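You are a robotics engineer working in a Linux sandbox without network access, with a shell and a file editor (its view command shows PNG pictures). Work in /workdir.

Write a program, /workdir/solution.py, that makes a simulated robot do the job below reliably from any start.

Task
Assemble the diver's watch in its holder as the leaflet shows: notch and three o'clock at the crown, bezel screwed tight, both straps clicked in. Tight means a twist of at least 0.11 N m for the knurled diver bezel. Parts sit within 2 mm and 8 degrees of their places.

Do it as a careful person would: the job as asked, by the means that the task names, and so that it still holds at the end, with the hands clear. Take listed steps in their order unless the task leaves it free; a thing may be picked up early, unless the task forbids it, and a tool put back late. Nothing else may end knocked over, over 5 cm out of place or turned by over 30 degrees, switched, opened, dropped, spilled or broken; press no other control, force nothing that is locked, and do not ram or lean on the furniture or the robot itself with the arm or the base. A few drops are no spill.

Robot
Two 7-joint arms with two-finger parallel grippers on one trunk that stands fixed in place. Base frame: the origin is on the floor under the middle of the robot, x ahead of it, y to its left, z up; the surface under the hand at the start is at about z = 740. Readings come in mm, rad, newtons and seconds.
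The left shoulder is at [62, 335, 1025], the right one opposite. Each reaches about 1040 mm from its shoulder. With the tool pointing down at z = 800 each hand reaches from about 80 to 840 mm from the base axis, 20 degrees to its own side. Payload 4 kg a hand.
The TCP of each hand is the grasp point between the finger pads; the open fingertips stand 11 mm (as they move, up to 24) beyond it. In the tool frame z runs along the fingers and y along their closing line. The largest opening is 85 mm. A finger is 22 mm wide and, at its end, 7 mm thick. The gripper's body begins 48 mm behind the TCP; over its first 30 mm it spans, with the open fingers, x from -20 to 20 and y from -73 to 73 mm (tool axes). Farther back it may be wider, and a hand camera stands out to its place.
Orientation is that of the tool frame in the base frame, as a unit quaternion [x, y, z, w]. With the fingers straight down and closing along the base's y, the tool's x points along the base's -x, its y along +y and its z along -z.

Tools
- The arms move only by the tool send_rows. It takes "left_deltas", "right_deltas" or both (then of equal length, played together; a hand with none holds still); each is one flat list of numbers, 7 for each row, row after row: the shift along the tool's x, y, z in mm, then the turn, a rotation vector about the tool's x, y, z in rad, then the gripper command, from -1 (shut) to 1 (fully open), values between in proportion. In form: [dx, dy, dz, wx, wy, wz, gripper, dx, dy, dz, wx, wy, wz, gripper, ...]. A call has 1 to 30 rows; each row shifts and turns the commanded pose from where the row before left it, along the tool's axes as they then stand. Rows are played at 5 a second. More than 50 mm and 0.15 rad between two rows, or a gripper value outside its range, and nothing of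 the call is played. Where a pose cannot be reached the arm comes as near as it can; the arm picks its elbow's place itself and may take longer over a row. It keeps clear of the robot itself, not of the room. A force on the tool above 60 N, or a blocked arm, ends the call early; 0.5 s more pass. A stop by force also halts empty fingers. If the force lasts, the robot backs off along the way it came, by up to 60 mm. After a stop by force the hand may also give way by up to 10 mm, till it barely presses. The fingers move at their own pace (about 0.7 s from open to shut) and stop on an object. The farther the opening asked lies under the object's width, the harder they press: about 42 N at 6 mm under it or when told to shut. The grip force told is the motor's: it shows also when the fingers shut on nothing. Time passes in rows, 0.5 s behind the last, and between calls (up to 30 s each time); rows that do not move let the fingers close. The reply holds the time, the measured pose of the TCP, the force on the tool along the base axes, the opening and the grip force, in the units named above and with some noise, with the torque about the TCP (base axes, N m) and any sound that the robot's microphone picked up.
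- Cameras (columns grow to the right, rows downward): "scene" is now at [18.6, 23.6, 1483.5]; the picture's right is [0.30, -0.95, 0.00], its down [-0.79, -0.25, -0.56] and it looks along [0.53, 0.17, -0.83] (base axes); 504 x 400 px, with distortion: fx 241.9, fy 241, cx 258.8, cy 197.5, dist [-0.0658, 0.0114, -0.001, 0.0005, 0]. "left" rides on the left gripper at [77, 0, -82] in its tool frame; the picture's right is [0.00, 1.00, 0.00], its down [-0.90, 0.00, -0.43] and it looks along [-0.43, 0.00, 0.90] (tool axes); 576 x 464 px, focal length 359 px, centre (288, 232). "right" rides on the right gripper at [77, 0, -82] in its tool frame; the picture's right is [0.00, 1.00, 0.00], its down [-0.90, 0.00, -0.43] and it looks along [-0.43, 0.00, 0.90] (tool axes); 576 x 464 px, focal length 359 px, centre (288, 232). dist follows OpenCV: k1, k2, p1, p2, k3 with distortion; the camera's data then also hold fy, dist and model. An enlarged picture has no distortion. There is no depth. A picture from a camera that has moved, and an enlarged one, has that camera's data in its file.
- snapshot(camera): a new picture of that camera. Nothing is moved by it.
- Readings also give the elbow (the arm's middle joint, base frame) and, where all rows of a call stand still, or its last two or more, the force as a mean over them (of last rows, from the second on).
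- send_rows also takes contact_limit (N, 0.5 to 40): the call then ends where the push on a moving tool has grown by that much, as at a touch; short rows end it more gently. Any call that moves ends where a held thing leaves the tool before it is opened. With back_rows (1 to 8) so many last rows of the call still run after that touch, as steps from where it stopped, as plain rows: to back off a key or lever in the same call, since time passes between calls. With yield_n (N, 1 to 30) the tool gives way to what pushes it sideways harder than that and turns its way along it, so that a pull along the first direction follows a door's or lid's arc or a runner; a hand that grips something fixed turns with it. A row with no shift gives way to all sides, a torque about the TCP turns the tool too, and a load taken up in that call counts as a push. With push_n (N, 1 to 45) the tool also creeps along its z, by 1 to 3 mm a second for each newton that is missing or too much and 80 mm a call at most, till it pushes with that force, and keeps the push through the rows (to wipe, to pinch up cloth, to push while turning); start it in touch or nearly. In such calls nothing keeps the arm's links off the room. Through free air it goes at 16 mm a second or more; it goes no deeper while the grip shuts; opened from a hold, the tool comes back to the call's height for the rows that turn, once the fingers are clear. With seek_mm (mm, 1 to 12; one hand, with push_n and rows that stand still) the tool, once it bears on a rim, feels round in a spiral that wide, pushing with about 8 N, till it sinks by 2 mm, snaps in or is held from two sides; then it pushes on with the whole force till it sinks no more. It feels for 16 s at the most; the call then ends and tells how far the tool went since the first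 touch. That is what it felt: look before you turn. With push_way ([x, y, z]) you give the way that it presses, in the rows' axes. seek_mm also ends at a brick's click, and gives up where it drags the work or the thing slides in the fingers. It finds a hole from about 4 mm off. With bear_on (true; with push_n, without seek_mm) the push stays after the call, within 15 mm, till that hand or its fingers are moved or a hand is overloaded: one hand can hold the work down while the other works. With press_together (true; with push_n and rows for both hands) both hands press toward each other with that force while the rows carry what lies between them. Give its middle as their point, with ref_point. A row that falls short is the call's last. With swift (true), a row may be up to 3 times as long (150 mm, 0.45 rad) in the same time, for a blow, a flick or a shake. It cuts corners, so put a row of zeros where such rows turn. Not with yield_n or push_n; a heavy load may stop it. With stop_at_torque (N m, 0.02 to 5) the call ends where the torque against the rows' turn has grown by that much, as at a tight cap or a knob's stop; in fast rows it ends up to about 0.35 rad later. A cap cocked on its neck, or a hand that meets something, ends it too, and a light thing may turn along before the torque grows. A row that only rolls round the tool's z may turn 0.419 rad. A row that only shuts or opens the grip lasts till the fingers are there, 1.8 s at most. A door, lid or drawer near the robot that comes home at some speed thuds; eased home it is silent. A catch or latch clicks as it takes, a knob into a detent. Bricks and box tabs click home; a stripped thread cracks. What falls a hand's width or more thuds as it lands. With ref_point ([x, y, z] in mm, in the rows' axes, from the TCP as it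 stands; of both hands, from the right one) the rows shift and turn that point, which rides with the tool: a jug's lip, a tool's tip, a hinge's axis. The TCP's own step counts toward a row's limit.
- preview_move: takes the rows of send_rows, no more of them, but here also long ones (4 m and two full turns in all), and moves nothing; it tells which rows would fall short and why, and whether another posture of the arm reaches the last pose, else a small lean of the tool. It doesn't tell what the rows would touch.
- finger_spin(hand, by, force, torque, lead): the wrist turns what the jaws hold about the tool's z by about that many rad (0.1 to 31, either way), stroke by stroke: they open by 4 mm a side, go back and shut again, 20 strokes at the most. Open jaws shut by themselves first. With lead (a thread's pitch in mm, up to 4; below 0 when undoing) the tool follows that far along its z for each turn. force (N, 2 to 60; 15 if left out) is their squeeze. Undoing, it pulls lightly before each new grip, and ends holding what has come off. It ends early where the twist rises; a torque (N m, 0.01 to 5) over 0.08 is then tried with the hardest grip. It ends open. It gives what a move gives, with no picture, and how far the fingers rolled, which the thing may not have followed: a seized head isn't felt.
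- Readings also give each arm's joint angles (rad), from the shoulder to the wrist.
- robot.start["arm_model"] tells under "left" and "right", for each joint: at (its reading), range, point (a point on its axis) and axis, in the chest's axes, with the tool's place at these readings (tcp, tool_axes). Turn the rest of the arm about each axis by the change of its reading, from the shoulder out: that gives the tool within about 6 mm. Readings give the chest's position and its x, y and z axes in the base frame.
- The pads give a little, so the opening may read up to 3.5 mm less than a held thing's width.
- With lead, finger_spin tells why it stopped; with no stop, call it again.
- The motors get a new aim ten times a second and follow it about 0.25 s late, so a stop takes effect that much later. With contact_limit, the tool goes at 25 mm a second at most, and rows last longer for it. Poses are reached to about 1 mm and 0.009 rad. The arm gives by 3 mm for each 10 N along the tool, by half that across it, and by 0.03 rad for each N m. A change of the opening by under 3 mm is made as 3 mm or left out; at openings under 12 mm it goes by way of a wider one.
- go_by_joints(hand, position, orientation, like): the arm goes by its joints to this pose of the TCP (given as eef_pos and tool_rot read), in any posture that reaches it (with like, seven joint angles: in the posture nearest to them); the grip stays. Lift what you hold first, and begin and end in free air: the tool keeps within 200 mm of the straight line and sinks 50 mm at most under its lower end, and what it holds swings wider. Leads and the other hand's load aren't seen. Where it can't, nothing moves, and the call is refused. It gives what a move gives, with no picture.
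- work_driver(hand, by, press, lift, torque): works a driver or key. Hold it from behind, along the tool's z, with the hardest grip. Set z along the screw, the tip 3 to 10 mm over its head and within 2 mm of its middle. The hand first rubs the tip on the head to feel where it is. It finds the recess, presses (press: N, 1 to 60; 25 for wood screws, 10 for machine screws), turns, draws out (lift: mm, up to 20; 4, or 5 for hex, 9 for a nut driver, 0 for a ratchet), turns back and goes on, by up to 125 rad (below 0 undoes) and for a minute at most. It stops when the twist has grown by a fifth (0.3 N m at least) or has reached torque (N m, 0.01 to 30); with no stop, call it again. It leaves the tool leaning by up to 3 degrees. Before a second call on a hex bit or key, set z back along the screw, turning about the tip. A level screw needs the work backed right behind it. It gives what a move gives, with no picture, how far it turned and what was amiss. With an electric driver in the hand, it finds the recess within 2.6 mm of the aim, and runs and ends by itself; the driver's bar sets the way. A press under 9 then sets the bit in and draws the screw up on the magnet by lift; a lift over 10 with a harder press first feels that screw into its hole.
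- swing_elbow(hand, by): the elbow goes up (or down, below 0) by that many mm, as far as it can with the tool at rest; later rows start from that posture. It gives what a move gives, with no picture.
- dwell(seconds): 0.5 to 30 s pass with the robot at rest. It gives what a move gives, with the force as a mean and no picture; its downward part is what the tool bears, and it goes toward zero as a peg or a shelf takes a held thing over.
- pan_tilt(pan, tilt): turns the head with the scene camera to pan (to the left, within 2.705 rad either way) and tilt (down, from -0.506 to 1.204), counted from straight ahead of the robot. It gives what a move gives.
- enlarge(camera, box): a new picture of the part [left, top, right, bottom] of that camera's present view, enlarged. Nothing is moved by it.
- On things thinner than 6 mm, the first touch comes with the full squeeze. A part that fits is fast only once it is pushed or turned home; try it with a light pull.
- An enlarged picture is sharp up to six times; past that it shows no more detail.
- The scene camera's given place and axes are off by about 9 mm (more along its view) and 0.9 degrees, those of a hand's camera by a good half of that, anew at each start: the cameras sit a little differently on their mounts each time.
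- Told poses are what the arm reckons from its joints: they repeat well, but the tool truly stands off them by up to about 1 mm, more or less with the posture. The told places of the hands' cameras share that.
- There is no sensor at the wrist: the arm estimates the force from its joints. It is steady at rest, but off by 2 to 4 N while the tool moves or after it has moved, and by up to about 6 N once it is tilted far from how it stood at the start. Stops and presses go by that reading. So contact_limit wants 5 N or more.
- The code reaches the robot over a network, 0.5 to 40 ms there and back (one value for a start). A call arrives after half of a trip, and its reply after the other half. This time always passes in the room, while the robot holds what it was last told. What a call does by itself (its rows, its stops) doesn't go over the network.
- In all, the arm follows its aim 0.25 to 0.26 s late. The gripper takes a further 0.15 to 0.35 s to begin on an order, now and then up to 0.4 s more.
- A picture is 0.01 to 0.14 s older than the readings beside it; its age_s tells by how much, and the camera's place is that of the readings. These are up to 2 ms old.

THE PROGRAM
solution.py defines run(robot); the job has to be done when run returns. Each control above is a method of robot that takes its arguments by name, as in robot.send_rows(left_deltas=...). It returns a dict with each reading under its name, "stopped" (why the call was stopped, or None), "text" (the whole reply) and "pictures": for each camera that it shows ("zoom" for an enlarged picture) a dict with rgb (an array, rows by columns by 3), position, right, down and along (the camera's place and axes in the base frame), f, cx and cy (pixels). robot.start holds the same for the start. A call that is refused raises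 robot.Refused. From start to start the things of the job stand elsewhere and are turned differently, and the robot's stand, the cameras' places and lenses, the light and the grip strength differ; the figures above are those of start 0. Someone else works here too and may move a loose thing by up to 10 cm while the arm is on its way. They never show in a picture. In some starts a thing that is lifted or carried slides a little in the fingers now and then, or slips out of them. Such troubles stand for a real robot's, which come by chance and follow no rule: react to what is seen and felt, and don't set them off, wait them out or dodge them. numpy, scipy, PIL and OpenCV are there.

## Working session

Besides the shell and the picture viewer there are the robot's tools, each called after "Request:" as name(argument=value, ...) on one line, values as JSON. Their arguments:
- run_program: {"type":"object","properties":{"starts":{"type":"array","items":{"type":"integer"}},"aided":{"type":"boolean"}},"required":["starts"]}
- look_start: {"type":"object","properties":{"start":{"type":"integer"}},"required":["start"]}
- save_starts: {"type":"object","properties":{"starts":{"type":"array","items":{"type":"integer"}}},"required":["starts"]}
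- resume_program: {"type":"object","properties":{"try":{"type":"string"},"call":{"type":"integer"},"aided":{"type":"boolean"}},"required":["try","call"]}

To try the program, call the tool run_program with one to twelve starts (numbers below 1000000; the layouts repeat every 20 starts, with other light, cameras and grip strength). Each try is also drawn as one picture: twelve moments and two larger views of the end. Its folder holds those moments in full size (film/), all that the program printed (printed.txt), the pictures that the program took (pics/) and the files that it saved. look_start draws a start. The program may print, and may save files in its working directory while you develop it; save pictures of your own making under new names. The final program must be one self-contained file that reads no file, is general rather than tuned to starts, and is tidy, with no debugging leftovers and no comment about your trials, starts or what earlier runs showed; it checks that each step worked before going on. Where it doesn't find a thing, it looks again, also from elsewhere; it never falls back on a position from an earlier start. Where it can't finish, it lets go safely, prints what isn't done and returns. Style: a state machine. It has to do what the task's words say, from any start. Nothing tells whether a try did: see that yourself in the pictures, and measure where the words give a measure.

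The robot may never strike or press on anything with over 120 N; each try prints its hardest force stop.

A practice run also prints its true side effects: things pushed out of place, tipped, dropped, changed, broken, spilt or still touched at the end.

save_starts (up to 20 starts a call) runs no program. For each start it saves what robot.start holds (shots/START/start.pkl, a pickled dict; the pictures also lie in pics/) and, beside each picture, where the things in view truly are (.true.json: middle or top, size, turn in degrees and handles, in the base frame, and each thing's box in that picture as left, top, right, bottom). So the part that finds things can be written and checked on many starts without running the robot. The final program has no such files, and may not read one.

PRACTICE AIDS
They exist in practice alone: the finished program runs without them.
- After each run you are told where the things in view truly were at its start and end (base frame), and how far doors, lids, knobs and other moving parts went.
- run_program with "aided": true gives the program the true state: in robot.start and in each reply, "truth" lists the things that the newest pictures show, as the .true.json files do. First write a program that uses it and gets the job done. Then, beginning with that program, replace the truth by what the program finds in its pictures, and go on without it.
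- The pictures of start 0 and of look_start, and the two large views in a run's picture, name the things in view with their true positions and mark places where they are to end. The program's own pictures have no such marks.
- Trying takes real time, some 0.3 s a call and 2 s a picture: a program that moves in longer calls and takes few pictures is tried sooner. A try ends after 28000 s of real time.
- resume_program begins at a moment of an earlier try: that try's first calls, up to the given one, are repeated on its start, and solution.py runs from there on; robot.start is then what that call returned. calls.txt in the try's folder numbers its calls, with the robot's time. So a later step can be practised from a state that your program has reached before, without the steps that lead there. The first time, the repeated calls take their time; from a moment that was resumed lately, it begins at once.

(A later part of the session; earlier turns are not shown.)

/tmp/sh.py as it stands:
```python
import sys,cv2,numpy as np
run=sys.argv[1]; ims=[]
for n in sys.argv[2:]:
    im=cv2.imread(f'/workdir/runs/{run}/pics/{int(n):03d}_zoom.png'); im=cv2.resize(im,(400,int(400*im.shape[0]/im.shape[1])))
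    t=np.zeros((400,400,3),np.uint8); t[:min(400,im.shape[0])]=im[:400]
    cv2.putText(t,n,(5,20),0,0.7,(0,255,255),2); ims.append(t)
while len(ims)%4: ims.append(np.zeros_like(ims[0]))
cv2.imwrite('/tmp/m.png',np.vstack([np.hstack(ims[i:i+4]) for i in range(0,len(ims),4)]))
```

```bash
cd /workdir; cat src/c_vision.py
```

```text
# ---------------------------------------------------------------- vision

SIGHT_STEPS = np.r_[0.25, 0.6, 1, 1.5, 2, 3, 4, 5, 6.5, 8:20:2, 20:72:4]
SURVEY_SPAN = 370
LEAST_TINT = 0.25


def ramp(values, low, high):
    return np.clip((values - low) / (high - low), 0, 1)


def shrunk(image, size):
    return cv2.resize(image, (size, size), interpolation=cv2.INTER_AREA)


def structure(image, blur):
    """The squared colour gradient at each pixel: xx, xy and yy."""
    image = cv2.GaussianBlur(image, (0, 0), blur)
    gx, gy = (cv2.Sobel(image, cv2.CV_32F, dx, 1 - dx, scale=0.125) for dx in (1, 0))
    return np.dstack([(gx * gx).sum(2), (gx * gy).sum(2), (gy * gy).sum(2)])


def colours(image):
    """How much of each colour there is at each pixel."""
    r, g, b = cv2.split(image)
    brightest, dimmest = image.max(2), image.min(2)
    return {"blue": ramp((b - np.maximum(r, g)) / (b + 10), 0.1, 0.28),
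            "orange": ramp((r - g) / (r + 10), 0.28, 0.4),
            "pale": ramp(dimmest / (brightest + 1), 0.55, 0.75) * ramp(dimmest, 70, 120)}


class Camera:
    """Where the camera sits on the hand, and the gain that brings its colours to a standard light."""

    def __init__(self, mount):
        self.mount = mount
        self.gain = np.ones(3, np.float32)


class View:
    """A picture, with the pose and the opening of the hand that took it."""

    def __init__(self, camera, picture, tool, width):
        self.camera, self.tool, self.width = camera, tool, width
        self.raw, self.f = picture["rgb"], picture["f"]
        self.centre = np.array([picture["cx"], picture["cy"]]) - 0.5

    @property
    def rgb(self):
        return self.raw * self.camera.gain

    @cached_property
    def structure(self):
        return structure(self.rgb, 1.1)

    @cached_property
    def colours(self):
        return colours(self.rgb)

    @property
    def eye(self):
        return self.tool * self.camera.mount

    def project(self, points, eye=None):
        q = (eye or self.eye).local(points)
        return self.centre + self.f * q[..., :2] / q[..., 2:]

    def shows(self, points, blockers):
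        """Which points are in the picture, hidden by neither the fingers nor a (thing, pose)."""
        pixels = self.project(points)
        shown = ((pixels > 2) & (pixels < np.array(self.raw.shape[1::-1]) - 3)).all(1)
        return shown & in_sight(points, self.eye.p, [(fingers(self.width), self.tool)]
                                + [(thing.solids, pose) for thing, pose in blockers if not thing.clear])

    def at(self, image, points):
        """An image's values where those of the points show that the fingers do not hide."""
        columns, rows = np.rint(self.project(points[self.shows(points, [])])).astype(int).T
        return image[rows, columns]

    def edges(self, thing, pose, gap, others=()):
        points, tangents = outline(thing.solids + thing.key, pose, self.eye.p, gap)
        shown = self.shows(points, [(thing, pose), *others])
        shown &= in_sight(points, self.eye.p, [(thing.solids, pose)]) if thing.clear else True
        return points[shown], tangents[shown]


def outline(solids, pose, eye, gap):
    points, tangents = zip(*(solid.edges(pose.local(eye), gap) for solid in solids))
    return pose(np.vstack(points)), np.vstack(tangents) @ pose.R.T


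def in_sight(points, eye, bodies):
    rays = points[:, None] + unit(eye - points)[:, None] * SIGHT_STEPS[:, None]
    free = np.ones(len(points), bool)
    for solids, pose in bodies:
        local = pose.local(rays)
        for solid in solids:
            free &= ~solid.contains(local).any(1)
    return free


class Plan:
    """Views from one place, redrawn on a level plane as maps of edges and colours."""

    def __init__(self, views, middle, span, pixel):
        self.eye, self.middle, self.pixel = views[0].eye.p, np.array(middle, float), pixel
        self.size = int(2 * span / pixel)
        corner = self.middle - np.array([1, 1, 0]) * (self.size - 1) * pixel / 2
        image = np.zeros((self.size, self.size, 3), np.float32)
        seen = np.zeros((self.size, self.size), np.uint8)
        square = np.float32([[0, 0], [1, 0], [1, 1], [0, 1]]) * 20 + self.size / 2
        for view in views:
            pixels = view.project(corner + np.c_[square * pixel, np.zeros(4)])
            warp = cv2.getPerspectiveTransform(np.float32(pixels), square)
            shrink = np.linalg.norm(pixels[1] - pixels[0]) / 20
            smooth = cv2.GaussianBlur(view.rgb, (0, 0), 0.4 * shrink)
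            inside = cv2.warpPerspective(np.ones(smooth.shape[:2], np.uint8), warp, seen.shape, flags=cv2.INTER_NEAREST)
            drawn = cv2.warpPerspective(smooth, warp, seen.shape, borderMode=cv2.BORDER_REPLICATE)
            image[inside > 0] = drawn[inside > 0]
            seen |= inside
        seen = cv2.erode(seen, np.ones((5, 5), np.uint8))
        xx, xy, yy = cv2.split(structure(image, 0.7))
        image = cv2.GaussianBlur(image, (0, 0), 0.7)
        self.image, self.seen = image, seen > 0
        self.maps = {"edge": np.dstack([xx - yy, 2 * xy]) * (seen / (xx + yy + 30))[..., None], **colours(image)}

    def match(self, thing, attitudes, cell, view=None):
        """For each attitude, a thing's score at each cell. With a view, it is drawn as that view sees it."""
        cells = round(self.size * self.pixel / cell)
        cell = self.size * self.pixel / cells
        maps = {name: cv2.GaussianBlur(shrunk(self.maps[name], cells), (0, 0), 0.6)
                for name in ["edge"] + [tint[0] for tint in thing.tints]}
        tints = [(colour, [faces(solids, max(0.8, cell * 0.7)) for solids in areas]) for colour, *areas in thing.tints]

        def spots(points):
            return (on_level(self.eye, points, self.middle[2]) if view else points)[:, :2] - self.middle[:2]

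        def correlate(name, points, weights):
            xy = spots(points) / cell
            half = int(np.abs(xy).max()) + 2
            kernel = splat(xy + half, weights, 2 * half + 1)
            padded = cv2.copyMakeBorder(maps[name], half, half, half, half, cv2.BORDER_CONSTANT)
            return cv2.matchTemplate(padded, kernel, cv2.TM_CCORR)

        for attitude in attitudes:
            pose = Pose(self.middle, attitude) * Pose(-UP * thing.top)
            if view:
                points, tangents = view.edges(thing, pose, cell)
            else:
                points, tangents = outline(thing.solids, pose, self.middle + UP * 1e4, cell)
                upper = points[:, 2] > self.middle[2] - 6
                points, tangents = points[upper], tangents[upper]
            if len(points) < 10:
                yield np.zeros((cells, cells))
                continue
            along = spots(points + tangents) - spots(points)
            angle = 2 * np.arctan2(along[:, 1], along[:, 0])
            score = np.maximum(correlate("edge", points, -np.c_[np.cos(angle), np.sin(angle)] / len(points)), 0)
            for colour, areas in tints:
                areas = [pose(area)[view.shows(pose(area), [])] if view else pose(area) for area in areas]
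                weights = [np.full((len(area), 1), sign / (len(area) + 1)) for area, sign in zip(areas, (1, -1))]
                share = ramp(correlate(colour, np.vstack(areas), np.vstack(weights)), -0.1, 1) if len(areas[0]) else 0.5
                score *= share
            yield score

    def cells(self, scores):
        """The places of a map's cells."""
        along = ((np.arange(len(scores)) + 0.5) / len(scores) - 0.5) * self.size * self.pixel
        return self.middle + np.dstack([*np.meshgrid(along, along), np.zeros_like(scores)])


def splat(xy, weights, size):
    """Spread weights at fractional positions over a square image."""
    image = np.zeros((size, size, weights.shape[1]), np.float32)
    low = np.floor(xy).astype(int)
    for step in ((0, 0), (0, 1), (1, 0), (1, 1)):
        share = (1 - np.abs(xy - low - step)).prod(1, keepdims=True)
        np.add.at(image, (low[:, 1] + step[1], low[:, 0] + step[0]), weights * share)
    return image


ACROSS = np.arange(-3.0, 3.01, 0.08)


def edge_profiles(view, pose, points, tangents):
    """Edges found across each model edge: how sure, at what offset, and how the offset goes with the pose."""
    pixels = view.project(points)
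    normals = unit((view.project(points + 0.1 * tangents) - pixels)[:, ::-1] * [1, -1])
    scale = view.f / view.eye.local(points)[:, 2]
    spots = np.float32(pixels[:, None] + (normals * scale[:, None])[:, None] * ACROSS[:, None])
    xx, xy, yy = cv2.split(cv2.remap(view.structure, spots, None, cv2.INTER_LINEAR))
    nx, ny = normals[:, :1], normals[:, 1:]
    energy = np.maximum(xx * nx * nx + 2 * xy * nx * ny + yy * ny * ny, 0)
    strength = gaussian_filter1d(np.sqrt(energy), 0.8, axis=1)
    before, after = np.roll(strength, 1, 1), np.roll(strength, -1, 1)
    peaks = (strength > before) & (strength >= after)
    peaks[:, [0, -1]] = False
    sure = peaks * (energy / (xx + yy + 1e-3)) ** 4 * energy / (energy + 16)
    offsets = ACROSS + 0.04 * peaks * (after - before) / np.maximum(2 * strength - before - after, 1e-6)
    local = pose.local(points)
    slopes = np.stack([((view.project(pose.changed(step)(local)) - pixels) * normals).sum(1) / scale / 0.01
                       for step in np.eye(6) * 0.01], axis=1)
    return sure, offsets, slopes


def fit(views, thing, pose, doubt, others=(), about=None):
    """Lay a thing's edges on those in the views. Returns its pose and the share of edges that were met.

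    doubt says how far the given pose may be shifted and turned, in its own frame or in that of about.
    """
    doubt, start, moved, met = np.array(doubt, float), about or pose, np.zeros(6), 0.0
    frame, within = start, start.inverse() * pose
    for tries, stray in ((3000, 0.8), (300, 0.25), (1, 0.1)):
        found = [(view, *view.edges(thing, frame * within, 0.7, others)) for view in views]
        found = [edge_profiles(view, frame, points, tangents) for view, points, tangents in found if len(points)]
        if sum(len(sure) for sure, _, _ in found) < 12:
            return pose, 0.0
        sure, offsets, slopes = (np.vstack(each) for each in zip(*found))
        slopes = slopes * doubt
        spread = np.linalg.cholesky(np.linalg.inv(np.eye(6) + slopes.T @ slopes / len(slopes) / stray ** 2))
        guesses = np.random.default_rng(0).normal(size=(tries, 6)) @ spread.T
        guesses[0] = 0
        soft = np.minimum(gaussian_filter1d(sure, 4, axis=1, mode="constant") * 10, 1)
        index = np.clip(np.rint((guesses @ slopes.T - ACROSS[0]) / 0.08).astype(int), 0, len(ACROSS) - 1)
        best = np.argsort(-soft[np.arange(len(sure)), index].sum(1))[:min(tries - 1, 10)]
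        results = [settle(sure, offsets, slopes, guess, moved) for guess in guesses[[0, *best]]]
        met, step = max(results, key=lambda result: result[0] - 0.002 * ((result[1] + moved) ** 2).sum())
        moved = moved + step
        frame = start.changed(moved * doubt)
    return frame * within, met


def settle(sure, offsets, slopes, step, moved):
    """Draw a guess towards the nearest edges, looking ever more narrowly."""
    for width in (0.4, 0.3, 0.3, 0.2, 0.2, 0.15, 0.15, 0.15):
        pull = sure * np.exp(-0.5 * ((offsets - (slopes @ step)[:, None]) / width) ** 2)
        total = pull.sum(1) + 1e-9
        weight = np.minimum(total, 1) / (3 * width) ** 2
        aim = (pull * offsets).sum(1) / total
        step = np.linalg.solve(slopes.T * weight @ slopes + np.eye(6), slopes.T @ (weight * aim) - moved)
    return pull.max(1).mean(), step


def fit_level(views, thing, pose, others):
    """Fit a thing that lies flat at a known height."""
    pose, met = fit(views, thing, pose.level(), thing.doubt(1, 1e-3, 1e-3, 2.5), others)
    return pose.level(), met


def find_near(views, thing, seat, way, others):
    """Fit a thing at its seat, unless it fits clearly better on its way there."""
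    pose, met = fit(views, thing, seat, thing.doubt(0.6, 0.4, 1, 3), others)
    off, off_met = max((fit(views, thing, seat * Pose(np.multiply(way, by)), thing.doubt(1.5, 2, 6, 4), others)
                        for by in (1, 5, 9)), key=lambda result: result[1])
    return (off, off_met) if off_met > 1.25 * met else (pose, met)


def search(view, thing, top, span, attitudes, lookalikes=()):
    """For each attitude, where the middle of a thing's top matches best within span mm of a point, and the score."""
    plan = Plan([view], top, span + thing.reach + 8, 0.3)
    for scores in plan.match(thing, attitudes, max(0.45, thing.reach / 70), view):
        cells = plan.cells(scores)
        scores[np.linalg.norm(cells - top, axis=2) > span] = 0
        for point in lookalikes:
            scores[np.linalg.norm(cells - on_level(plan.eye, point, top[2]), axis=2) < min(thing.like.covers)] = 0
        yield cells.reshape(-1, 3)[scores.argmax()], scores.max()


def on_level(eye, points, z):
    """Where the lines of sight to points meet a height."""
    return eye + (points - eye) * (z - eye[2]) / (points[..., 2:] - eye[2])


def balance(view, holder):
    """Set the camera's gain so that the holder's pale rails show as a light grey."""
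    view.camera.gain = np.float32(190 / np.median(view.at(view.raw, holder(faces(RAILS, 2))), axis=0))


def tint(views, thing, pose):
    """How much of its colour shows where a thing should be: edges alone can be those of other things."""
    shares = [view.at(view.colours[colour], pose(faces(area, 1)))
              for colour, area, _ in thing.tints[:1] for view in views]
    return np.concatenate([[0], *shares]).mean()


def crossing(eyes, points):
    """Where the lines of sight from eyes to points meet, and by how much they miss."""
    across = [np.eye(3) - np.outer(d, d) for d in unit(np.array(points) - eyes)]
    point = np.linalg.solve(sum(across), sum(a @ eye for a, eye in zip(across, eyes)))
    return point, sum(np.linalg.norm(a @ (point - eye)) for a, eye in zip(across, eyes))


def locate(views, thing, guess, span, heights, leans, others):
    """Search the views at each height and lean, then fit the thing where the best lines of sight meet."""
    yaws = guess.yaw + (np.zeros(1) if thing.round or thing.key else np.arange(-15, 16, 3))
    tubes = [solid for solid in thing.solids if isinstance(solid, Tube)]
    body = replace(thing, solids=tubes, key=[], round=True) if thing.key else thing
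    attitudes = [turn(z=yaw) @ turn(*lean) for yaw in yaws for lean in leans]
    lookalikes = [pose([0, 0, other.top]) for other, pose in others if other is thing.like]
    eyes, starts = [view.eye.p for view in views], []
    for z in heights:
        searches = [search(view, body, [*guess.p[:2], z + thing.top], span, attitudes, lookalikes) for view in views]
        for attitude, *found in zip(attitudes, *searches):
            tops, scores = zip(*found)
            top, miss = crossing(eyes, tops)
            if min(scores) > 0.3 * thing.plain and miss < 3 and abs(top[2] - thing.top - z) < 8:
                starts.append((-sum(scores), len(starts), Pose(top, attitude) * Pose(-UP * thing.top)))
    doubt = body.doubt(1, 1.5, 3 if len(leans) == 1 else 6, 3)
    fits = [fit(views, body, pose, doubt, others) for _, _, pose in sorted(starts)[:min(len(leans), 10)]]
    pose, met = max(fits, key=lambda result: result[1] * (1 + tint(views, body, result[0])), default=(guess, 0.0))
    if thing.key and met:
        pose, share = turned_to_key(views, thing, pose)
        return fit(views, thing, pose, thing.doubt(0.5, 0.5, 2, 3), others) if share > 0.15 else (pose, 0.0)
    return pose, met


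def turned_to_key(views, thing, pose):
    """A round thing's pose, turned so that its key lies on the one in the views, and the share of it that does."""
    yaws, scores = np.arange(-180, 180, 1.0), 0
    turns = Rotation.from_euler("z", yaws[:, None], degrees=True).as_matrix()
    for mark in thing.key + thing.blank:
        weight = 1 if mark in thing.key else -0.5
        points, tangents = (np.einsum("yij,nj->yni", turns, vectors).reshape(-1, 3) for vectors in mark.edges(UP, 0.6))
        for view in views:
            sure, offsets, _ = edge_profiles(view, pose, pose(points), tangents @ pose.R.T)
            scores += weight * (sure * np.exp(-0.5 * (offsets / 0.25) ** 2)).max(1).reshape(len(yaws), -1).sum(1)
    count = len(views) * len(outline(thing.key, pose, views[0].eye.p, 0.6)[0])
    return pose.changed([0, 0, 0, 0, 0, yaws[np.argmax(scores)]]), scores.max() / count


def hole_is_ahead(view, case):
    """Seen from its +x side, a case shows the crown's hole either in its near outer wall or its far inner one."""
    along, z = np.meshgrid(np.arange(-8, 8.01, 0.1), np.arange(3.3, 5.6, 0.1))
    marked = []
    for radius, half in ((23.4, 2.6), (-19.45, 1.6)):
        wall = np.dstack([radius * np.cos(along / radius), radius * np.sin(along / radius), z])
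        patch = cv2.remap(view.rgb, np.float32(view.project(case(wall))), None, cv2.INTER_LINEAR)
        rough = np.abs(gaussian_filter1d(patch, 2.5, axis=1, order=2)).mean((0, 2)) + 0.03
        marked.append(rough[np.abs(along[0]) < half].mean() / rough[np.abs(along[0]) > half + 1].mean())
    return marked[1] < max(marked[0], 2)      # the outer wall may be hidden


def changes(before, after, middle, expected):
    """A map of where wide views from one outlook differ, bar at each expected (thing, pose), and where they do most."""
    for old, new in zip(before, after):       # each picture has its own exposure
        new.raw = new.raw * np.float32(np.median((old.raw + 1.0) / (new.raw + 1.0), axis=(0, 1)))
    old, new = (Plan(views, middle, SURVEY_SPAN, 0.8) for views in (before, after))
    was, now, near = np.log(old.image + 15), np.log(new.image + 15), np.ones((3, 3))
    changed = ramp(np.maximum(now - cv2.dilate(was, near), cv2.erode(was, near) - now).max(2), 0.06, 0.2)
    corner, counts = new.cells(changed)[0, 0], np.uint8(old.seen & new.seen)
    bodies = [(thing.solids, pose, 0.4 * min(thing.covers)) for thing, pose in expected]
    for solids, pose, shadow in bodies + [([finger], after[0].tool, 10) for finger in fingers(after[0].width)]:
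        points = outline(solids, pose, new.eye, 2)[0]
        spots = on_level(new.eye, points[points[:, 2] < new.eye[2] - 20], middle[2]) - corner
        hull = cv2.convexHull(np.int32(spots[:, :2] / new.pixel + 0.5))
        cv2.polylines(cv2.fillConvexPoly(counts, hull, 0), [hull], True, 0, int(2 * shadow / new.pixel))
    changed *= cv2.erode(counts, np.ones((7, 7)))
    blots = cv2.GaussianBlur(changed, (0, 0), 5)
    return changed, new.cells(blots).reshape(-1, 3)[blots.argmax()] if blots.max() > 0.15 else None


def survey(views, things, middle, taken, bounds=(-np.inf, np.inf), changed=None):
    """Likely places of each thing in wide views, best first. taken lists (thing, pose) that are known."""
    plan, taken, places = Plan(views, middle, SURVEY_SPAN, 0.45), list(taken), {}
    for thing in things:
        count = 1 if thing.round else 48 if thing.reach < 20 else 90
        scores, yaws, all_yaws = np.float32(-1), 0, np.arange(count) * 360 / count
        matches = plan.match(thing, [turn(z=yaw) for yaw in all_yaws], max(0.8, thing.reach / 28))
        for yaw, score in zip(all_yaws, matches):
            scores, yaws = np.maximum(scores, score), np.where(score > scores, yaw, yaws)
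        cells = plan.cells(scores)
        for other, pose in taken:
            away = np.abs(pose.level().local(cells)[..., :2])
            scores[np.linalg.norm(away, axis=2) < other.reach if other.round else (away < other.covers).all(2)] = 0
        if changed is not None:               # a thing that has fallen may not look like itself
            fresh = shrunk(changed, len(scores))
            fresh = cv2.GaussianBlur(fresh, (0, 0), 0.35 * thing.reach * len(scores) / SURVEY_SPAN)
            scores += 1.5 * thing.plain * fresh / max(fresh.max(), 0.04)
        scores[((cells[..., :2] < bounds[0]) | (cells[..., :2] > bounds[1])).any(2)] = 0
        places[thing] = []
        while len(places[thing]) < 3 and scores.max() > 0.5 * thing.plain:
            best = np.unravel_index(scores.argmax(), scores.shape)
            pose = Pose(cells[best] - UP * thing.top, turn(z=yaws[best]))
            if not places[thing] and scores.max() > thing.plain:
                taken.append((thing, pose))
            places[thing].append(pose)
            scores[np.linalg.norm(cells - cells[best], axis=2) < 1.4 * thing.reach] = 0
    return places


def board_under(places, board, z):
    """The pose of a board that brings the most stands under their parts, or None."""
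    pairs = [(complex(*at), complex(*pose.p[:2])) for thing, (at, _) in board.items() for pose in places[thing][:1]]
    best, most = None, 1
    for (a, p), (b, q) in itertools.combinations(pairs, 2):
        spin = np.exp(1j * np.angle((q - p) / (b - a)))
        origin = (p + q - spin * (a + b)) / 2
        agree = sum(math.exp(-abs(origin + spin * at - seen) / 8) for at, seen in pairs)
        if agree > most:
            best, most = Pose([origin.real, origin.imag, z], turn(z=np.angle(spin, deg=True))), agree
    return best


def calibrate(camera, told, holder, sightings):
    """The camera's mount and the holder's pose that explain best where the holder showed in each view.

    Level views cannot tell the holder's height from the camera's, so the holder keeps its height.
    """
    marks = np.array([(*at, 5) for at in PINS] + [(*at, -16) for at in SCREWS])
    doubt = np.array([6, 6, 6, 0.6, 0.6, 0.6, 30, 30, 0, 0, 0, 10])

    def misses(x):
        mount, points = told.changed((x * doubt)[:6]), holder.changed((x * doubt)[6:])(marks)
        return np.concatenate([(view.project(points, view.tool * mount) - view.project(seen(marks), eye)).ravel()
                               * eye.local(points)[:, 2].repeat(2) / view.f / 0.15
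                               for view, eye, seen in sightings] + [x])

    best = least_squares(misses, np.zeros(12), bounds=(-4, 4), loss="soft_l1")
    camera.mount = told.changed((best.x * doubt)[:6])
    return holder.changed((best.x * doubt)[6:]), 0.15 * np.abs(best.fun[:-12]).mean()
```

```bash
cd /workdir; python3 /tmp/sh.py 093_start272 636 638 644 646 666 669 693 695 716 719 742 745 763 766 788 791
```

```text
(no output)
```

View /tmp/m.png

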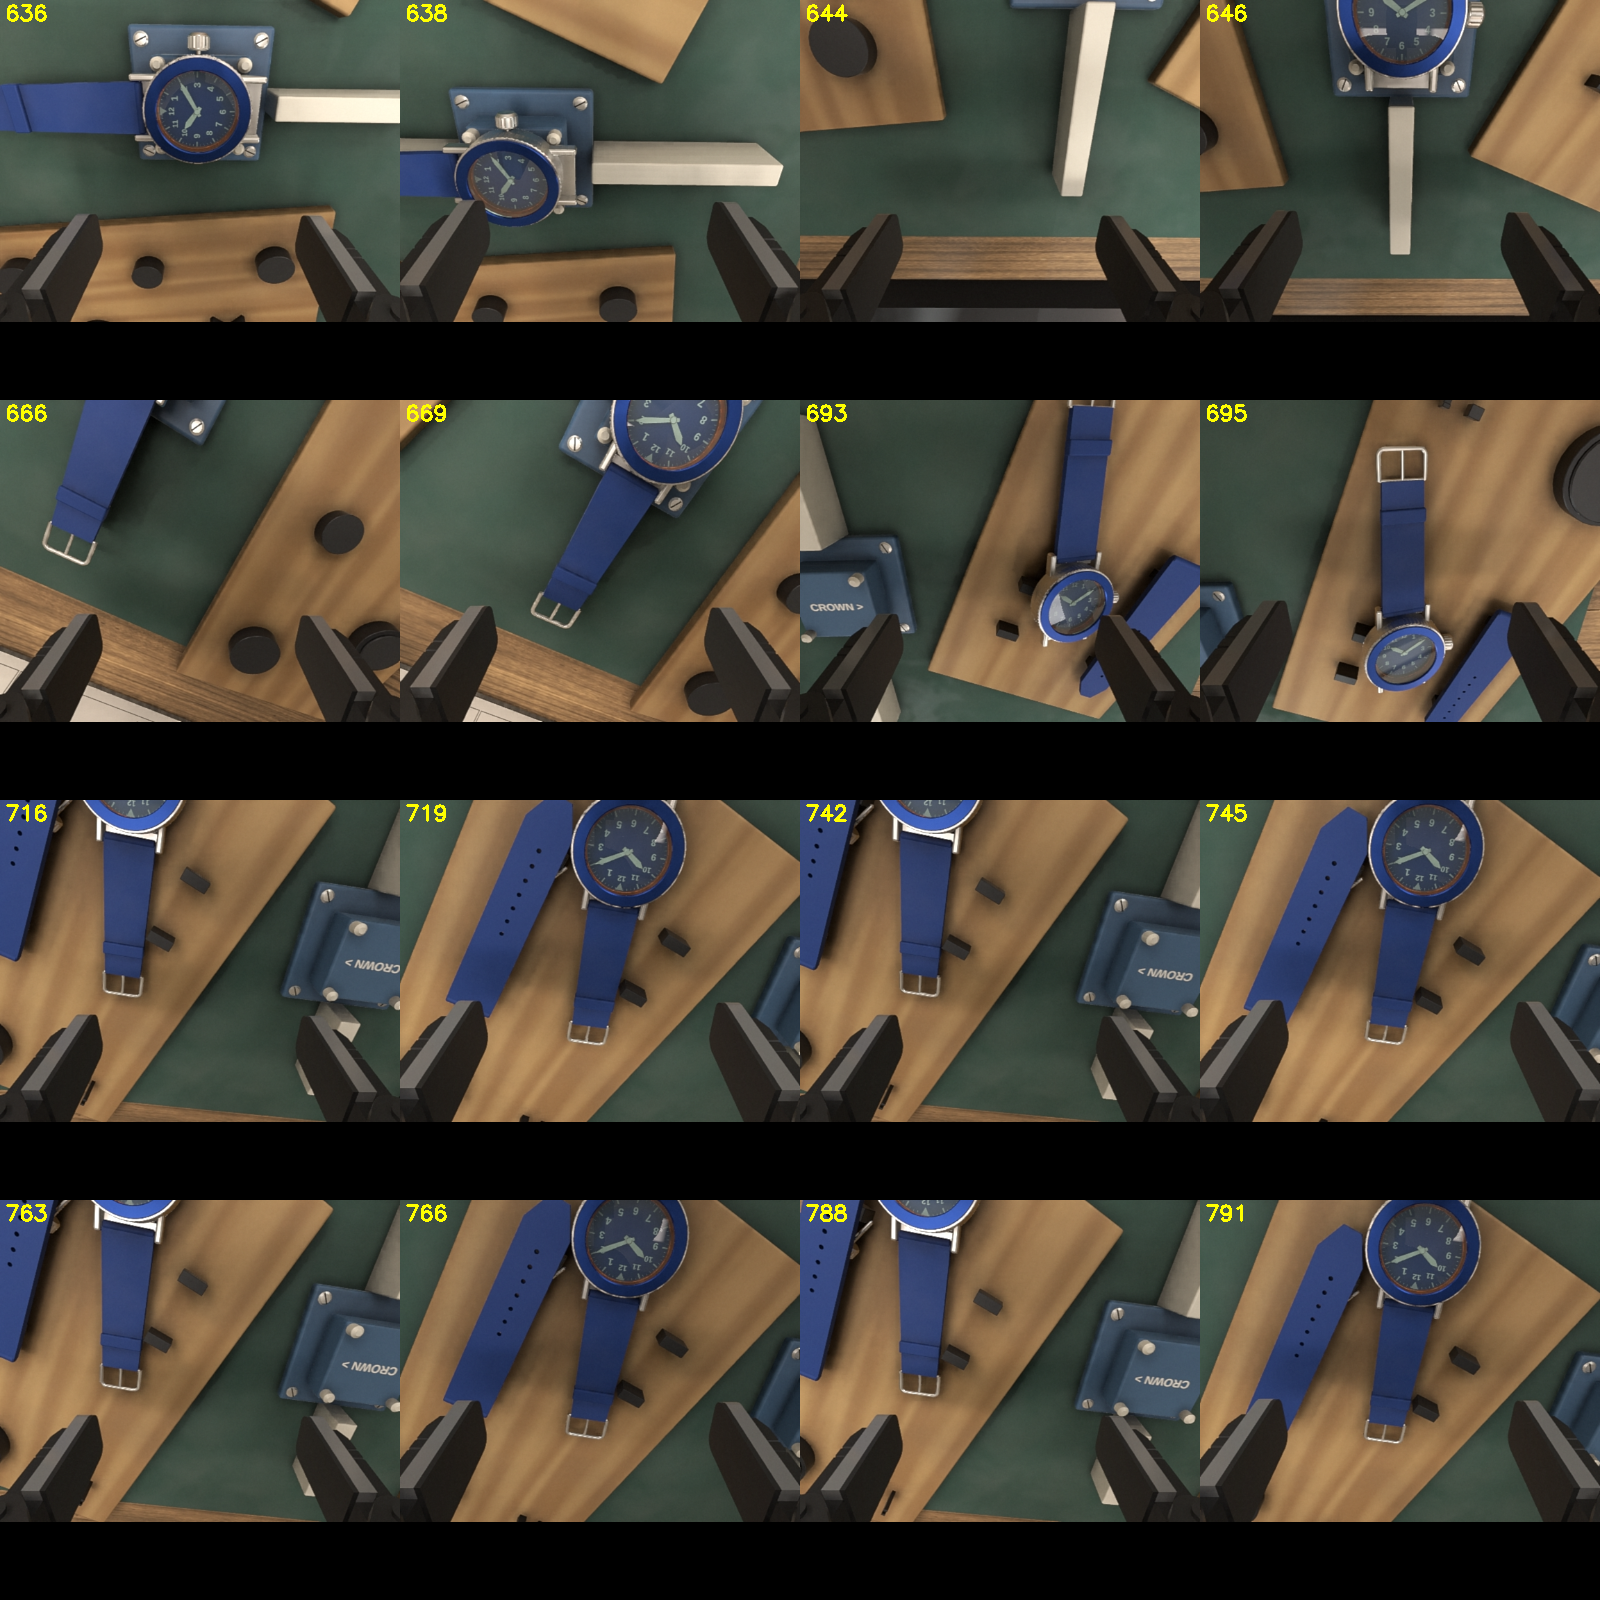

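```bash
cd /workdir; cat src/b_things.py; cat dev/j.py; cat runs/093_start272/pics/666_zoom.json | tr -d ' \n' | cut -c1-600
```

```text
# ---------------------------------------------------------------- the things

@dataclass(eq=False)
class Thing:
    name: str
    solids: list
    top: float                                   # height of the face seen from above
    covers: tuple                                # half its extent along x and y
    plain: float                                 # score above which a match is taken seriously
    tints: list                                  # (colour, where it is, where it is not)
    key: list = field(default_factory=list)      # edges that tell how a round body is turned
    blank: list = field(default_factory=list)    # edges that are missing at its key
    leans: list = field(default_factory=list)    # how it may be rolled and pitched where it has fallen
    sure: float = 0.25                           # share of its edges that a true fit meets at the least
    like: object = None                          # a part of the watch that can be mistaken for it
    round: bool = False
    clear: bool = False

    @property
    def reach(self):
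        return max(self.covers)

    @property
    def height(self):
        return max(solid.high for solid in self.solids)

    def doubt(self, across, up, tilt, yaw):
        """Doubts for a fit. A turn that leaves the thing looking the same is not fitted."""
        lying = all(getattr(solid, "lying", False) for solid in self.solids)
        return across, across, up, 0.01 if lying else tilt, tilt, 0.01 if self.round and not self.key else yaw


def flat_ring(inner, outer, z):
    return [Tube(inner, outer, z, z)]


def tipped(tilt, ways):
    return [(tilt * math.cos(way), tilt * math.sin(way)) for way in np.arange(ways) * 2 * np.pi / ways]


ROUND_LEANS = tipped(12, 6) + tipped(24, 12) + tipped(36, 12) + tipped(48, 16) + tipped(58, 18)
STRAP_LEANS = [*itertools.product([0], (-88, -68, -48, -28, 28, 48, 68, 88)), *itertools.product((-8, 8), (-20, 0, 20))]

RAILS = [box(-5.9, 5.9, 36, 97, -24, 1.6), box(-5.9, 5.9, -122, -36, -24, 1.6)]
PINS = corners(19.4, 18.95)
SCREWS = corners(29.5, 29.5)
HOLDER = Thing(
    "holder",
    [box(-22.25, 22.25, -22.25, 22.25, -18.2, -0.2), box(-35.75, 35.75, -35.75, 35.75, -24, -17.8), *RAILS,
     *[Tube(0, radius, low, high, at) for at in PINS for radius, low, high in ((3, 0, 4.8), (1.5, 6.2, 6.2))],
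     *[Tube(0, radius, z, z, at) for at in SCREWS for radius, z in ((3.65, -16.5), (2.65, -15.7))]],
    top=2, covers=(38, 60), plain=0.14, sure=0.25,
    tints=[("pale", [RAILS[0]], [box(13, 19, 42, 97, 2, 2), box(-19, -13, 42, 97, 2, 2), box(-15, 15, 103, 122, 2, 2)]),
           ("pale", [RAILS[1]], [box(13, 19, -122, -42, 2, 2), box(-19, -13, -122, -42, 2, 2)])])

CASE = Thing(
    "case",
    [Tube(19.45, 20.6, 1.8, 10.55), Tube(20.15, 21.2, 6.7, 11.3), Tube(19.8, 23.4, 1.7, 6.7), Tube(0, 21, 0, 1.8),
     *[box(x - 1.27, x + 1.27, y - 6.1, y + 6.1, 1.3, 6.4) for x, y in corners(13.84, 23.1)],
     box(-12.7, 12.7, 21.5, 28.8, 1, 1.85), box(-12.7, 12.7, -28.8, -21.5, 1, 1.85)],
    top=8, covers=(26, 32), plain=0.28, leans=ROUND_LEANS,
    tints=[("pale", flat_ring(0, 22, 8), [box(27, 32, -20, 20, 8, 8), box(-32, -27, -20, 20, 8, 8)])],
    key=[line((x + side, y - 4), (x + side, y + 4), 6.4) for x, y in corners(13.84, 25) for side in (-1.27, 1.27)])

RING = Thing(
    "casing ring", [Tube(15.1, 19, 0, 5.25)],
    top=5.25, covers=(21, 21), plain=0.35, leans=ROUND_LEANS, sure=0.35, round=True,
    tints=[("pale", flat_ring(15.6, 18.5, 5.25), flat_ring(0, 10, 5.25) + flat_ring(22, 25, 5.25))],
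    key=[line((14.8, y), (18.7, y), 5.25) for y in (-3.35, 3.35)],
    blank=[line((x, -2.5), (x, 2.5), 5.25) for x in (15, 18.9)])

MOVEMENT = Thing(
    "movement", [Tube(0, 19, 4.7, 5.5), Tube(0, 14.5, 0, 4.7)],
    top=5.5, covers=(21, 21), plain=0.22, leans=ROUND_LEANS, round=True,
    tints=[("blue", flat_ring(0, 18.5, 5.5), flat_ring(20.5, 23, 5.5))],
    key=[Prism([(0, 13.7), (1.75, 16.85), (-1.75, 16.85)], 5.5, 5.5),
         *[stripe(30 * hour, 14.55, 16.85, 0.62, 5.5) for hour in range(1, 12)]],
    blank=[stripe(0, 15.2, 16.6, 0.62, 5.5)])

CROWN = Thing(
    "crown", [Tube(0, radius, x0, x1, (0, 4.4), lying=True)
              for radius, x0, x1 in ((4.25, 4.6, 9.7), (3.35, 9.2, 10.9), (0.65, -10.4, 5))],
    top=5, covers=(12, 6), plain=0.1, leans=[(0, -13), (0, 15), (0, 30)], sure=0.22, like=CASE,
    tints=[("pale", [box(5, 10.3, -3.5, 3.5, 6, 6)],
            [box(13, 16, -7, 7, 5, 5), box(3, 13, 6.5, 9, 5, 5), box(3, 13, -9, -6.5, 5, 5)]),
           ("pale", [box(-10, 4, -0.3, 0.3, 5, 5)],
            [box(-10, 2.5, 2, 4, 5, 5), box(-10, 2.5, -4, -2, 5, 5), box(-17, -13, -2, 2, 5, 5)])])

DIAL_RING = Thing(
    "dial ring", [Tube(17.1, 18.95, 0, 2)],
    top=2, covers=(21, 21), plain=0.25, leans=ROUND_LEANS, round=True,
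    tints=[("orange", flat_ring(17.3, 18.8, 2), flat_ring(12, 15, 2) + flat_ring(21, 24, 2))])

CRYSTAL = Thing(
    "crystal", [Tube(0, 19.1, 0.25, 2.65), Tube(0, 18.45, 3.3, 3.3)],
    top=3.3, covers=(21, 21), plain=0.45, leans=ROUND_LEANS, like=DIAL_RING, round=True, clear=True, tints=[])

BEZEL = Thing(
    "bezel", [Tube(17.85, 22.75, 6.2, 7.3), Tube(21.5, 23.45, 0, 5.7), Tube(21, 22.6, 5.2, 6.7)],
    top=7.3, covers=(25, 25), plain=0.3, leans=ROUND_LEANS, round=True,
    tints=[("blue", flat_ring(18.3, 22.3, 7.3), flat_ring(0, 16, 7.3) + flat_ring(25, 28, 7.3))])

CLOSED_CASE = replace(CASE, solids=CASE.solids + [Tube(tube.inner, tube.outer, tube.low + 6.9, tube.high + 6.9)
                                                  for tube in BEZEL.solids])

SHORT_STRAP = Thing(
    "short strap", [band(-44, 12.05, 29.5, 10, 0, 3.4), box(-11, 11, 9.9, 16.9, 0, 4.3)],
    top=3.4, covers=(14, 47), plain=0.3, leans=STRAP_LEANS,
    tints=[("blue", [band(-43, 11, 29, 9.3, 3.4, 3.4)],
            [box(14, 18, -44, 30, 3.4, 3.4), box(-18, -14, -44, 30, 3.4, 3.4),
             box(-12, 12, -60, -46, 3.4, 3.4), box(-12, 12, 32, 46, 3.4, 3.4)])])

LONG_STRAP = Thing(
    "long strap", [Prism([(-4, -56.75), (4, -56.75), (10, -44.75), (12, 56.75), (-12, 56.75), (-10, -44.75)], 0, 3.4)],
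    top=3.4, covers=(14, 59), plain=0.33, leans=STRAP_LEANS,
    tints=[("blue", [band(-44, 9.3, 56, 11, 3.4, 3.4), band(-56, 3.5, -44, 9.3, 3.4, 3.4)],
            [box(14, 18, -57, 57, 3.4, 3.4), box(-18, -14, -57, 57, 3.4, 3.4),
             box(-12, 12, -66, -59, 3.4, 3.4), box(-12, 12, 59, 66, 3.4, 3.4)])])


def underside(thing, tints, key=()):
    """How a thing looks when it lies upside down."""
    solids = [copy(solid) for solid in thing.solids]
    for solid in solids:
        solid.low, solid.high = thing.height - solid.high, thing.height - solid.low
    return replace(thing, solids=solids, top=thing.height, tints=tints, key=list(key), blank=[])


UNDERSIDES = {
    CASE: underside(CASE, CASE.tints, [Prism(mark.corners, 10, 10) for mark in CASE.key]),
    RING: underside(RING, RING.tints),
    MOVEMENT: underside(MOVEMENT, [("blue", flat_ring(16.5, 18.5, 0.8),
                                    flat_ring(0, 12, 5.5) + flat_ring(22, 24, 0.8))]),
    BEZEL: underside(BEZEL, [("blue", flat_ring(18, 19.3, 1.1), flat_ring(0, 15, 1.1) + flat_ring(25, 28, 7.3))])}

# The two boards that the parts come on: where on its board each part lies, and the stand under it.
BOARD_HALF = (75, 135)
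BOARD = [box(-BOARD_HALF[0], BOARD_HALF[0], -BOARD_HALF[1], BOARD_HALF[1], -19, -10)]
BOARDS = [
    {CASE: ((36, 88), [Tube(0, 17, -10, 0)]),
     RING: ((-38, 50), [Tube(0, 18, -10, 0), Tube(0, 14.5, 0, 2)]),
     MOVEMENT: ((36, -5), [Tube(0, 11, -10, 0)]),
     DIAL_RING: ((-38, -60), [stripe(bearing, -18.2, 18.2, 5, 1) for bearing in (-45, 45)]),
     CRYSTAL: ((36, -95), [Tube(0, 14, -10, 0)])},
    {CROWN: ((-42, 95), [box(-6, -2, -4, 4, -10, 6), box(4, 10, -3, 3, -10, 0)]),
     BEZEL: ((36, 95), [Tube(0, 22, -10, 0), Tube(0, 17, 0, 2)]),
     SHORT_STRAP: ((-36, -42.5), [box(-7, 7, y - 3, y + 3, -10, 0) for y in (-37, 0)]),
     LONG_STRAP: ((36, -45), [box(-7, 7, y - 3, y + 3, -10, 0) for y in (-38, 38)])}]


# A finger, a little oversize: how far back from its end it has what half width and what thickness.
FINGER = [(0, 12, 7.5), *[(back, 12, 14.3) for back in (4.5, 12, 20, 27)], (35, 15, 20), (45, 15, 30), (55, 15, 40)]


def tip_length(width):
    """How far the fingertips stand beyond the TCP at an opening."""
    return 57.15 * math.sqrt(1 - (width / 114.3 - 0.096) ** 2) - 33.1


def finger_ends(width, room=0.0):
    """Points in the lower part of both fingers, in the tool frame, and on their way to opening by more room."""
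    points = []
    for back, half, thick in FINGER:
        x, y = grid(-half - 0.5, half + 0.5, width / 2, (width + room) / 2 + thick + 0.5, 1.5 + back / 20)
        points += [np.c_[x, side * y, np.full_like(x, tip_length(width) - back)] for side in (-1, 1)]
    return np.vstack(points)


def fingers(width):
    """Both fingers in the tool frame, a little oversize: they hide what is behind them."""
    inner, tip = width / 2 - 0.3, tip_length(width) + 1.2
    return [solid for side in (-1, 1) for solid in (
        box(-11.6, 11.6, *sorted((side * inner, side * (inner + 8.5))), -80, tip),
        box(-15, 15, *sorted((side * (inner + 5), side * (inner + 35))), -80, tip - 30))]


# offline Assembly from a snapshot
import sys,pickle,glob,time
for f in sorted(glob.glob('/workdir/src/[a-e]_*.py')): exec(compile(open(f).read(),f,'exec'))
exec(open('/workdir/dev/t.py').read().split('\n',2)[2])
S0=pickle.load(open('/workdir/shots/0/start.pkl','rb'))
class FakeRobot: start=S0
def snaps(run):
    out=[]
    with open(glob.glob(f'/workdir/runs/{run}*/snap.pkl')[0],'rb') as f:
        while True:
            try: out.append(pickle.load(f))
            except EOFError: return out
def job(d):
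    j=Assembly(FakeRobot); j.steps=STEPS[d['step']:]; j.arm.shoulder=d['shoulder']
    j.holder,j.case,j.part=PP(d['holder']),PP(d['case']),PP(d['part'])
    j.places={BY[k]:[PP(p) for p in v] for k,v in d['places'].items()}; j.boards=[(BOARDS[i],PP(p)) for i,p in d['boards']]
    return j
def relief_im(j,marks=(),s=2,half=(170,290)):
    r=j.relief(); h=r.heights; im=cv2.applyColorMap(np.uint8(np.clip((h-738)*6,0,255)),cv2.COLORMAP_TURBO); im=cv2.resize(im,None,fx=s,fy=s,interpolation=cv2.INTER_NEAREST)
    for P,c in marks:
        for p in P: cv2.circle(im,tuple(int(v) for v in ((p[:2]-r.corner)*s)[::-1]),1,c,-1)
    return im[(400-half[0])*s:(400+half[0])*s,(400-half[1])*s:(400+half[1])*s][::-1,::-1].copy()
{"position":[453.5,186.4,891.7],"right":[-0.4884,0.8727,0.0003],"down":[0.7895,0.4416,0.4262],"along":[0.3717,0.2084,-0.9047],"f":358.8,"cx":288.0,"cy":232.0,"age_s":0.048}
```

```bash
cd /workdir; sed -n 1,218p src/a_geometry.py
```

```text
"""Assemble the diver's watch in its holder, with the left arm and its hand camera.

Lengths are in mm and angles in degrees. A part's own frame has its origin under
the part, x towards the crown, y towards twelve o'clock and z up.
"""
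import itertools
import math
from collections import Counter
from copy import copy
from dataclasses import dataclass, field, replace
from enum import Enum, auto
from functools import cached_property

import cv2
import numpy as np
from scipy.ndimage import gaussian_filter1d
from scipy.optimize import least_squares
from scipy.spatial.distance import cdist
from scipy.spatial.transform import Rotation

UP = np.array([0.0, 0.0, 1.0])
TABLE_Z = 740.0


# ---------------------------------------------------------------- geometry

def turn(x=0.0, y=0.0, z=0.0):
    return Rotation.from_rotvec([x, y, z], degrees=True).as_matrix()


def wrap(angle, period=360.0):
    return (angle + period / 2) % period - period / 2


def bearing_of(vector):
    return math.degrees(math.atan2(vector[1], vector[0]))


def unit(vectors):
    return vectors / (np.linalg.norm(vectors, axis=-1, keepdims=True) + 1e-12)


class Pose:
    """A position p and axes R. Calling it carries points out of its frame."""

    def __init__(self, p=(0, 0, 0), R=np.eye(3)):
        self.p = np.array(p, float)
        self.R = R

    def __call__(self, points):
        return np.asarray(points, float) @ self.R.T + self.p

    def __mul__(self, other):
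        return Pose(self(other.p), self.R @ other.R)

    def inverse(self):
        return Pose(-self.p @ self.R, self.R.T)

    def local(self, points):
        return (np.asarray(points, float) - self.p) @ self.R

    def changed(self, by):
        """Shifted along and turned about its own axes by six numbers."""
        return self * Pose(by[:3], turn(*by[3:]))

    def shifted(self, by):
        return Pose(self.p + by, self.R)

    def facing(self, yaw):
        return self.changed([0, 0, 0, 0, 0, yaw - self.yaw])

    def level(self):
        """Flat and right way up, with its y axis pointing the same way."""
        return Pose(self.p, turn(z=self.yaw + 180 * self.upturned))

    def flipped(self, height):
        return self * Pose(UP * height, turn(y=180))

    @property
    def yaw(self):
        return bearing_of(self.R[:, 0])

    @property
    def tilt(self):
        return math.degrees(math.acos(min(1.0, abs(self.R[2, 2]))))

    @property
    def upturned(self):
        return self.R[2, 2] < 0


class Tube:
    """A ring or disc that stands along z, or lies along x."""

    def __init__(self, inner, outer, low, high, at=(0, 0), lying=False):
        self.inner, self.outer, self.low, self.high = inner, outer, low, high
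        self.frame = Pose((0, *at), turn(y=90)) if lying else Pose((*at, 0))
        self.lying = lying

    def contains(self, points):
        q = self.frame.local(points)
        r = np.hypot(q[..., 0], q[..., 1])
        return ((r < self.outer - 0.03) & (r > self.inner + 0.03 if self.inner else True)
                & (q[..., 2] > self.low + 0.03) & (q[..., 2] < self.high - 0.03))

    def edges(self, eye, gap):
        points, tangents = [], []
        for r in {self.inner, self.outer} - {0}:
            a = np.linspace(0, 2 * np.pi, max(12, round(2 * np.pi * r / gap)), endpoint=False)
            for z in {self.low, self.high}:
                points.append(np.c_[r * np.cos(a), r * np.sin(a), np.full_like(a, z)])
                tangents.append(np.c_[-np.sin(a), np.cos(a), 0 * a])
        e = self.frame.local(eye)
        if math.hypot(*e[:2]) > 2 * self.outer:
            z = np.arange(self.low + gap / 2, self.high, gap)
            for side in (-1, 1):
                a = math.atan2(e[1], e[0]) + side * math.acos(self.outer / math.hypot(*e[:2]))
                points.append(np.outer(z, UP) + [self.outer * math.cos(a), self.outer * math.sin(a), 0])
                tangents.append(np.tile(UP, (len(z), 1)))
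        return self.frame(np.vstack(points)), np.vstack(tangents) @ self.frame.R.T

    def face(self, gap):
        """Points spread over the top."""
        x, y = grid(-self.outer, self.outer, -self.outer, self.outer, gap)
        r = np.hypot(x, y)
        return self.frame(np.c_[x, y, np.full_like(x, self.high)][(r >= self.inner) & (r <= self.outer)])


class Prism:
    """An upright solid on a convex outline that runs anticlockwise."""

    def __init__(self, outline, low, high):
        self.corners, self.low, self.high = np.array(outline, float), low, high
        self.sides = np.roll(self.corners, -1, axis=0) - self.corners
        self.outward = unit(self.sides[:, ::-1] * [1, -1])

    def outside_by(self, points):
        x, y = np.ascontiguousarray(points[..., 0]), np.ascontiguousarray(points[..., 1])
        return np.max([(x - cx) * nx + (y - cy) * ny for (cx, cy), (nx, ny) in zip(self.corners, self.outward)], axis=0)

    def contains(self, points):
        z = points[..., 2]
        return (self.outside_by(points) < -0.03) & (z > self.low + 0.03) & (z < self.high - 0.03)

    def edges(self, eye, gap):
        points, tangents = [], []
        for corner, side in zip(self.corners, self.sides):
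            n = round(np.linalg.norm(side) / gap)
            for z in {self.low, self.high}:
                points.append(np.r_[corner, z] + np.outer((np.arange(n) + 0.5) / max(n, 1), np.r_[side, 0]))
                tangents.append(np.tile(unit(np.r_[side, 0]), (n, 1)))
        return np.vstack(points), np.vstack(tangents)

    def face(self, gap):
        (x0, y0), (x1, y1) = self.corners.min(0), self.corners.max(0)
        x, y = grid(x0, x1, y0, y1, gap)
        points = np.c_[x, y, np.full_like(x, self.high)]
        return points[self.outside_by(points) <= 0]


def grid(x0, x1, y0, y1, gap):
    def middles(a, b):
        n = max(1, round((b - a) / gap))
        return a + (np.arange(n) + 0.5) * (b - a) / n
    return [g.ravel() for g in np.meshgrid(middles(x0, x1), middles(y0, y1))]


def box(x0, x1, y0, y1, low, high):
    return Prism([(x0, y0), (x1, y0), (x1, y1), (x0, y1)], low, high)


def line(start, end, z):
    return Prism([start, end], z, z)


def band(y0, half0, y1, half1, low, high):
    """A piece of strap from y0 to y1, with its half widths there."""
    return Prism([(-half0, y0), (half0, y0), (half1, y1), (-half1, y1)], low, high)


def stripe(bearing, r0, r1, width, z):
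    """A flat radial mark, its bearing counted clockwise from twelve o'clock."""
    corners = box(-width / 2, width / 2, r0, r1, z, z).corners
    return Prism(corners @ turn(z=-bearing)[:2, :2].T, z, z)


def corners(x, y):
    return [(x, y), (-x, y), (-x, -y), (x, -y)]


def faces(solids, gap):
    return np.vstack([solid.face(gap) for solid in solids])


class Relief:
    """How high the bodies, each (solids, pose), stand over every square millimetre round a point on the ground."""

    SPAN = 400

    def __init__(self, middle, bodies):
        self.corner, self.ground = middle[:2] - self.SPAN, middle[2]
        self.heights = np.full((2 * self.SPAN, 2 * self.SPAN), self.ground)
        for solids, pose in bodies:
            points = pose(faces(solids, 0.6))
            np.maximum.at(self.heights, self.cells(points), points[:, 2])

    def cells(self, points):
        cells = np.clip(points[..., :2] - self.corner, 0, 2 * self.SPAN - 1).astype(int)
        return cells[..., 0], cells[..., 1]

    def under(self, points):
        return self.heights[self.cells(points)]

    def lift(self, points):
        """How far points have to be raised to be clear of everything."""
        return max(0.0, (self.under(points) - points[..., 2]).max())
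```

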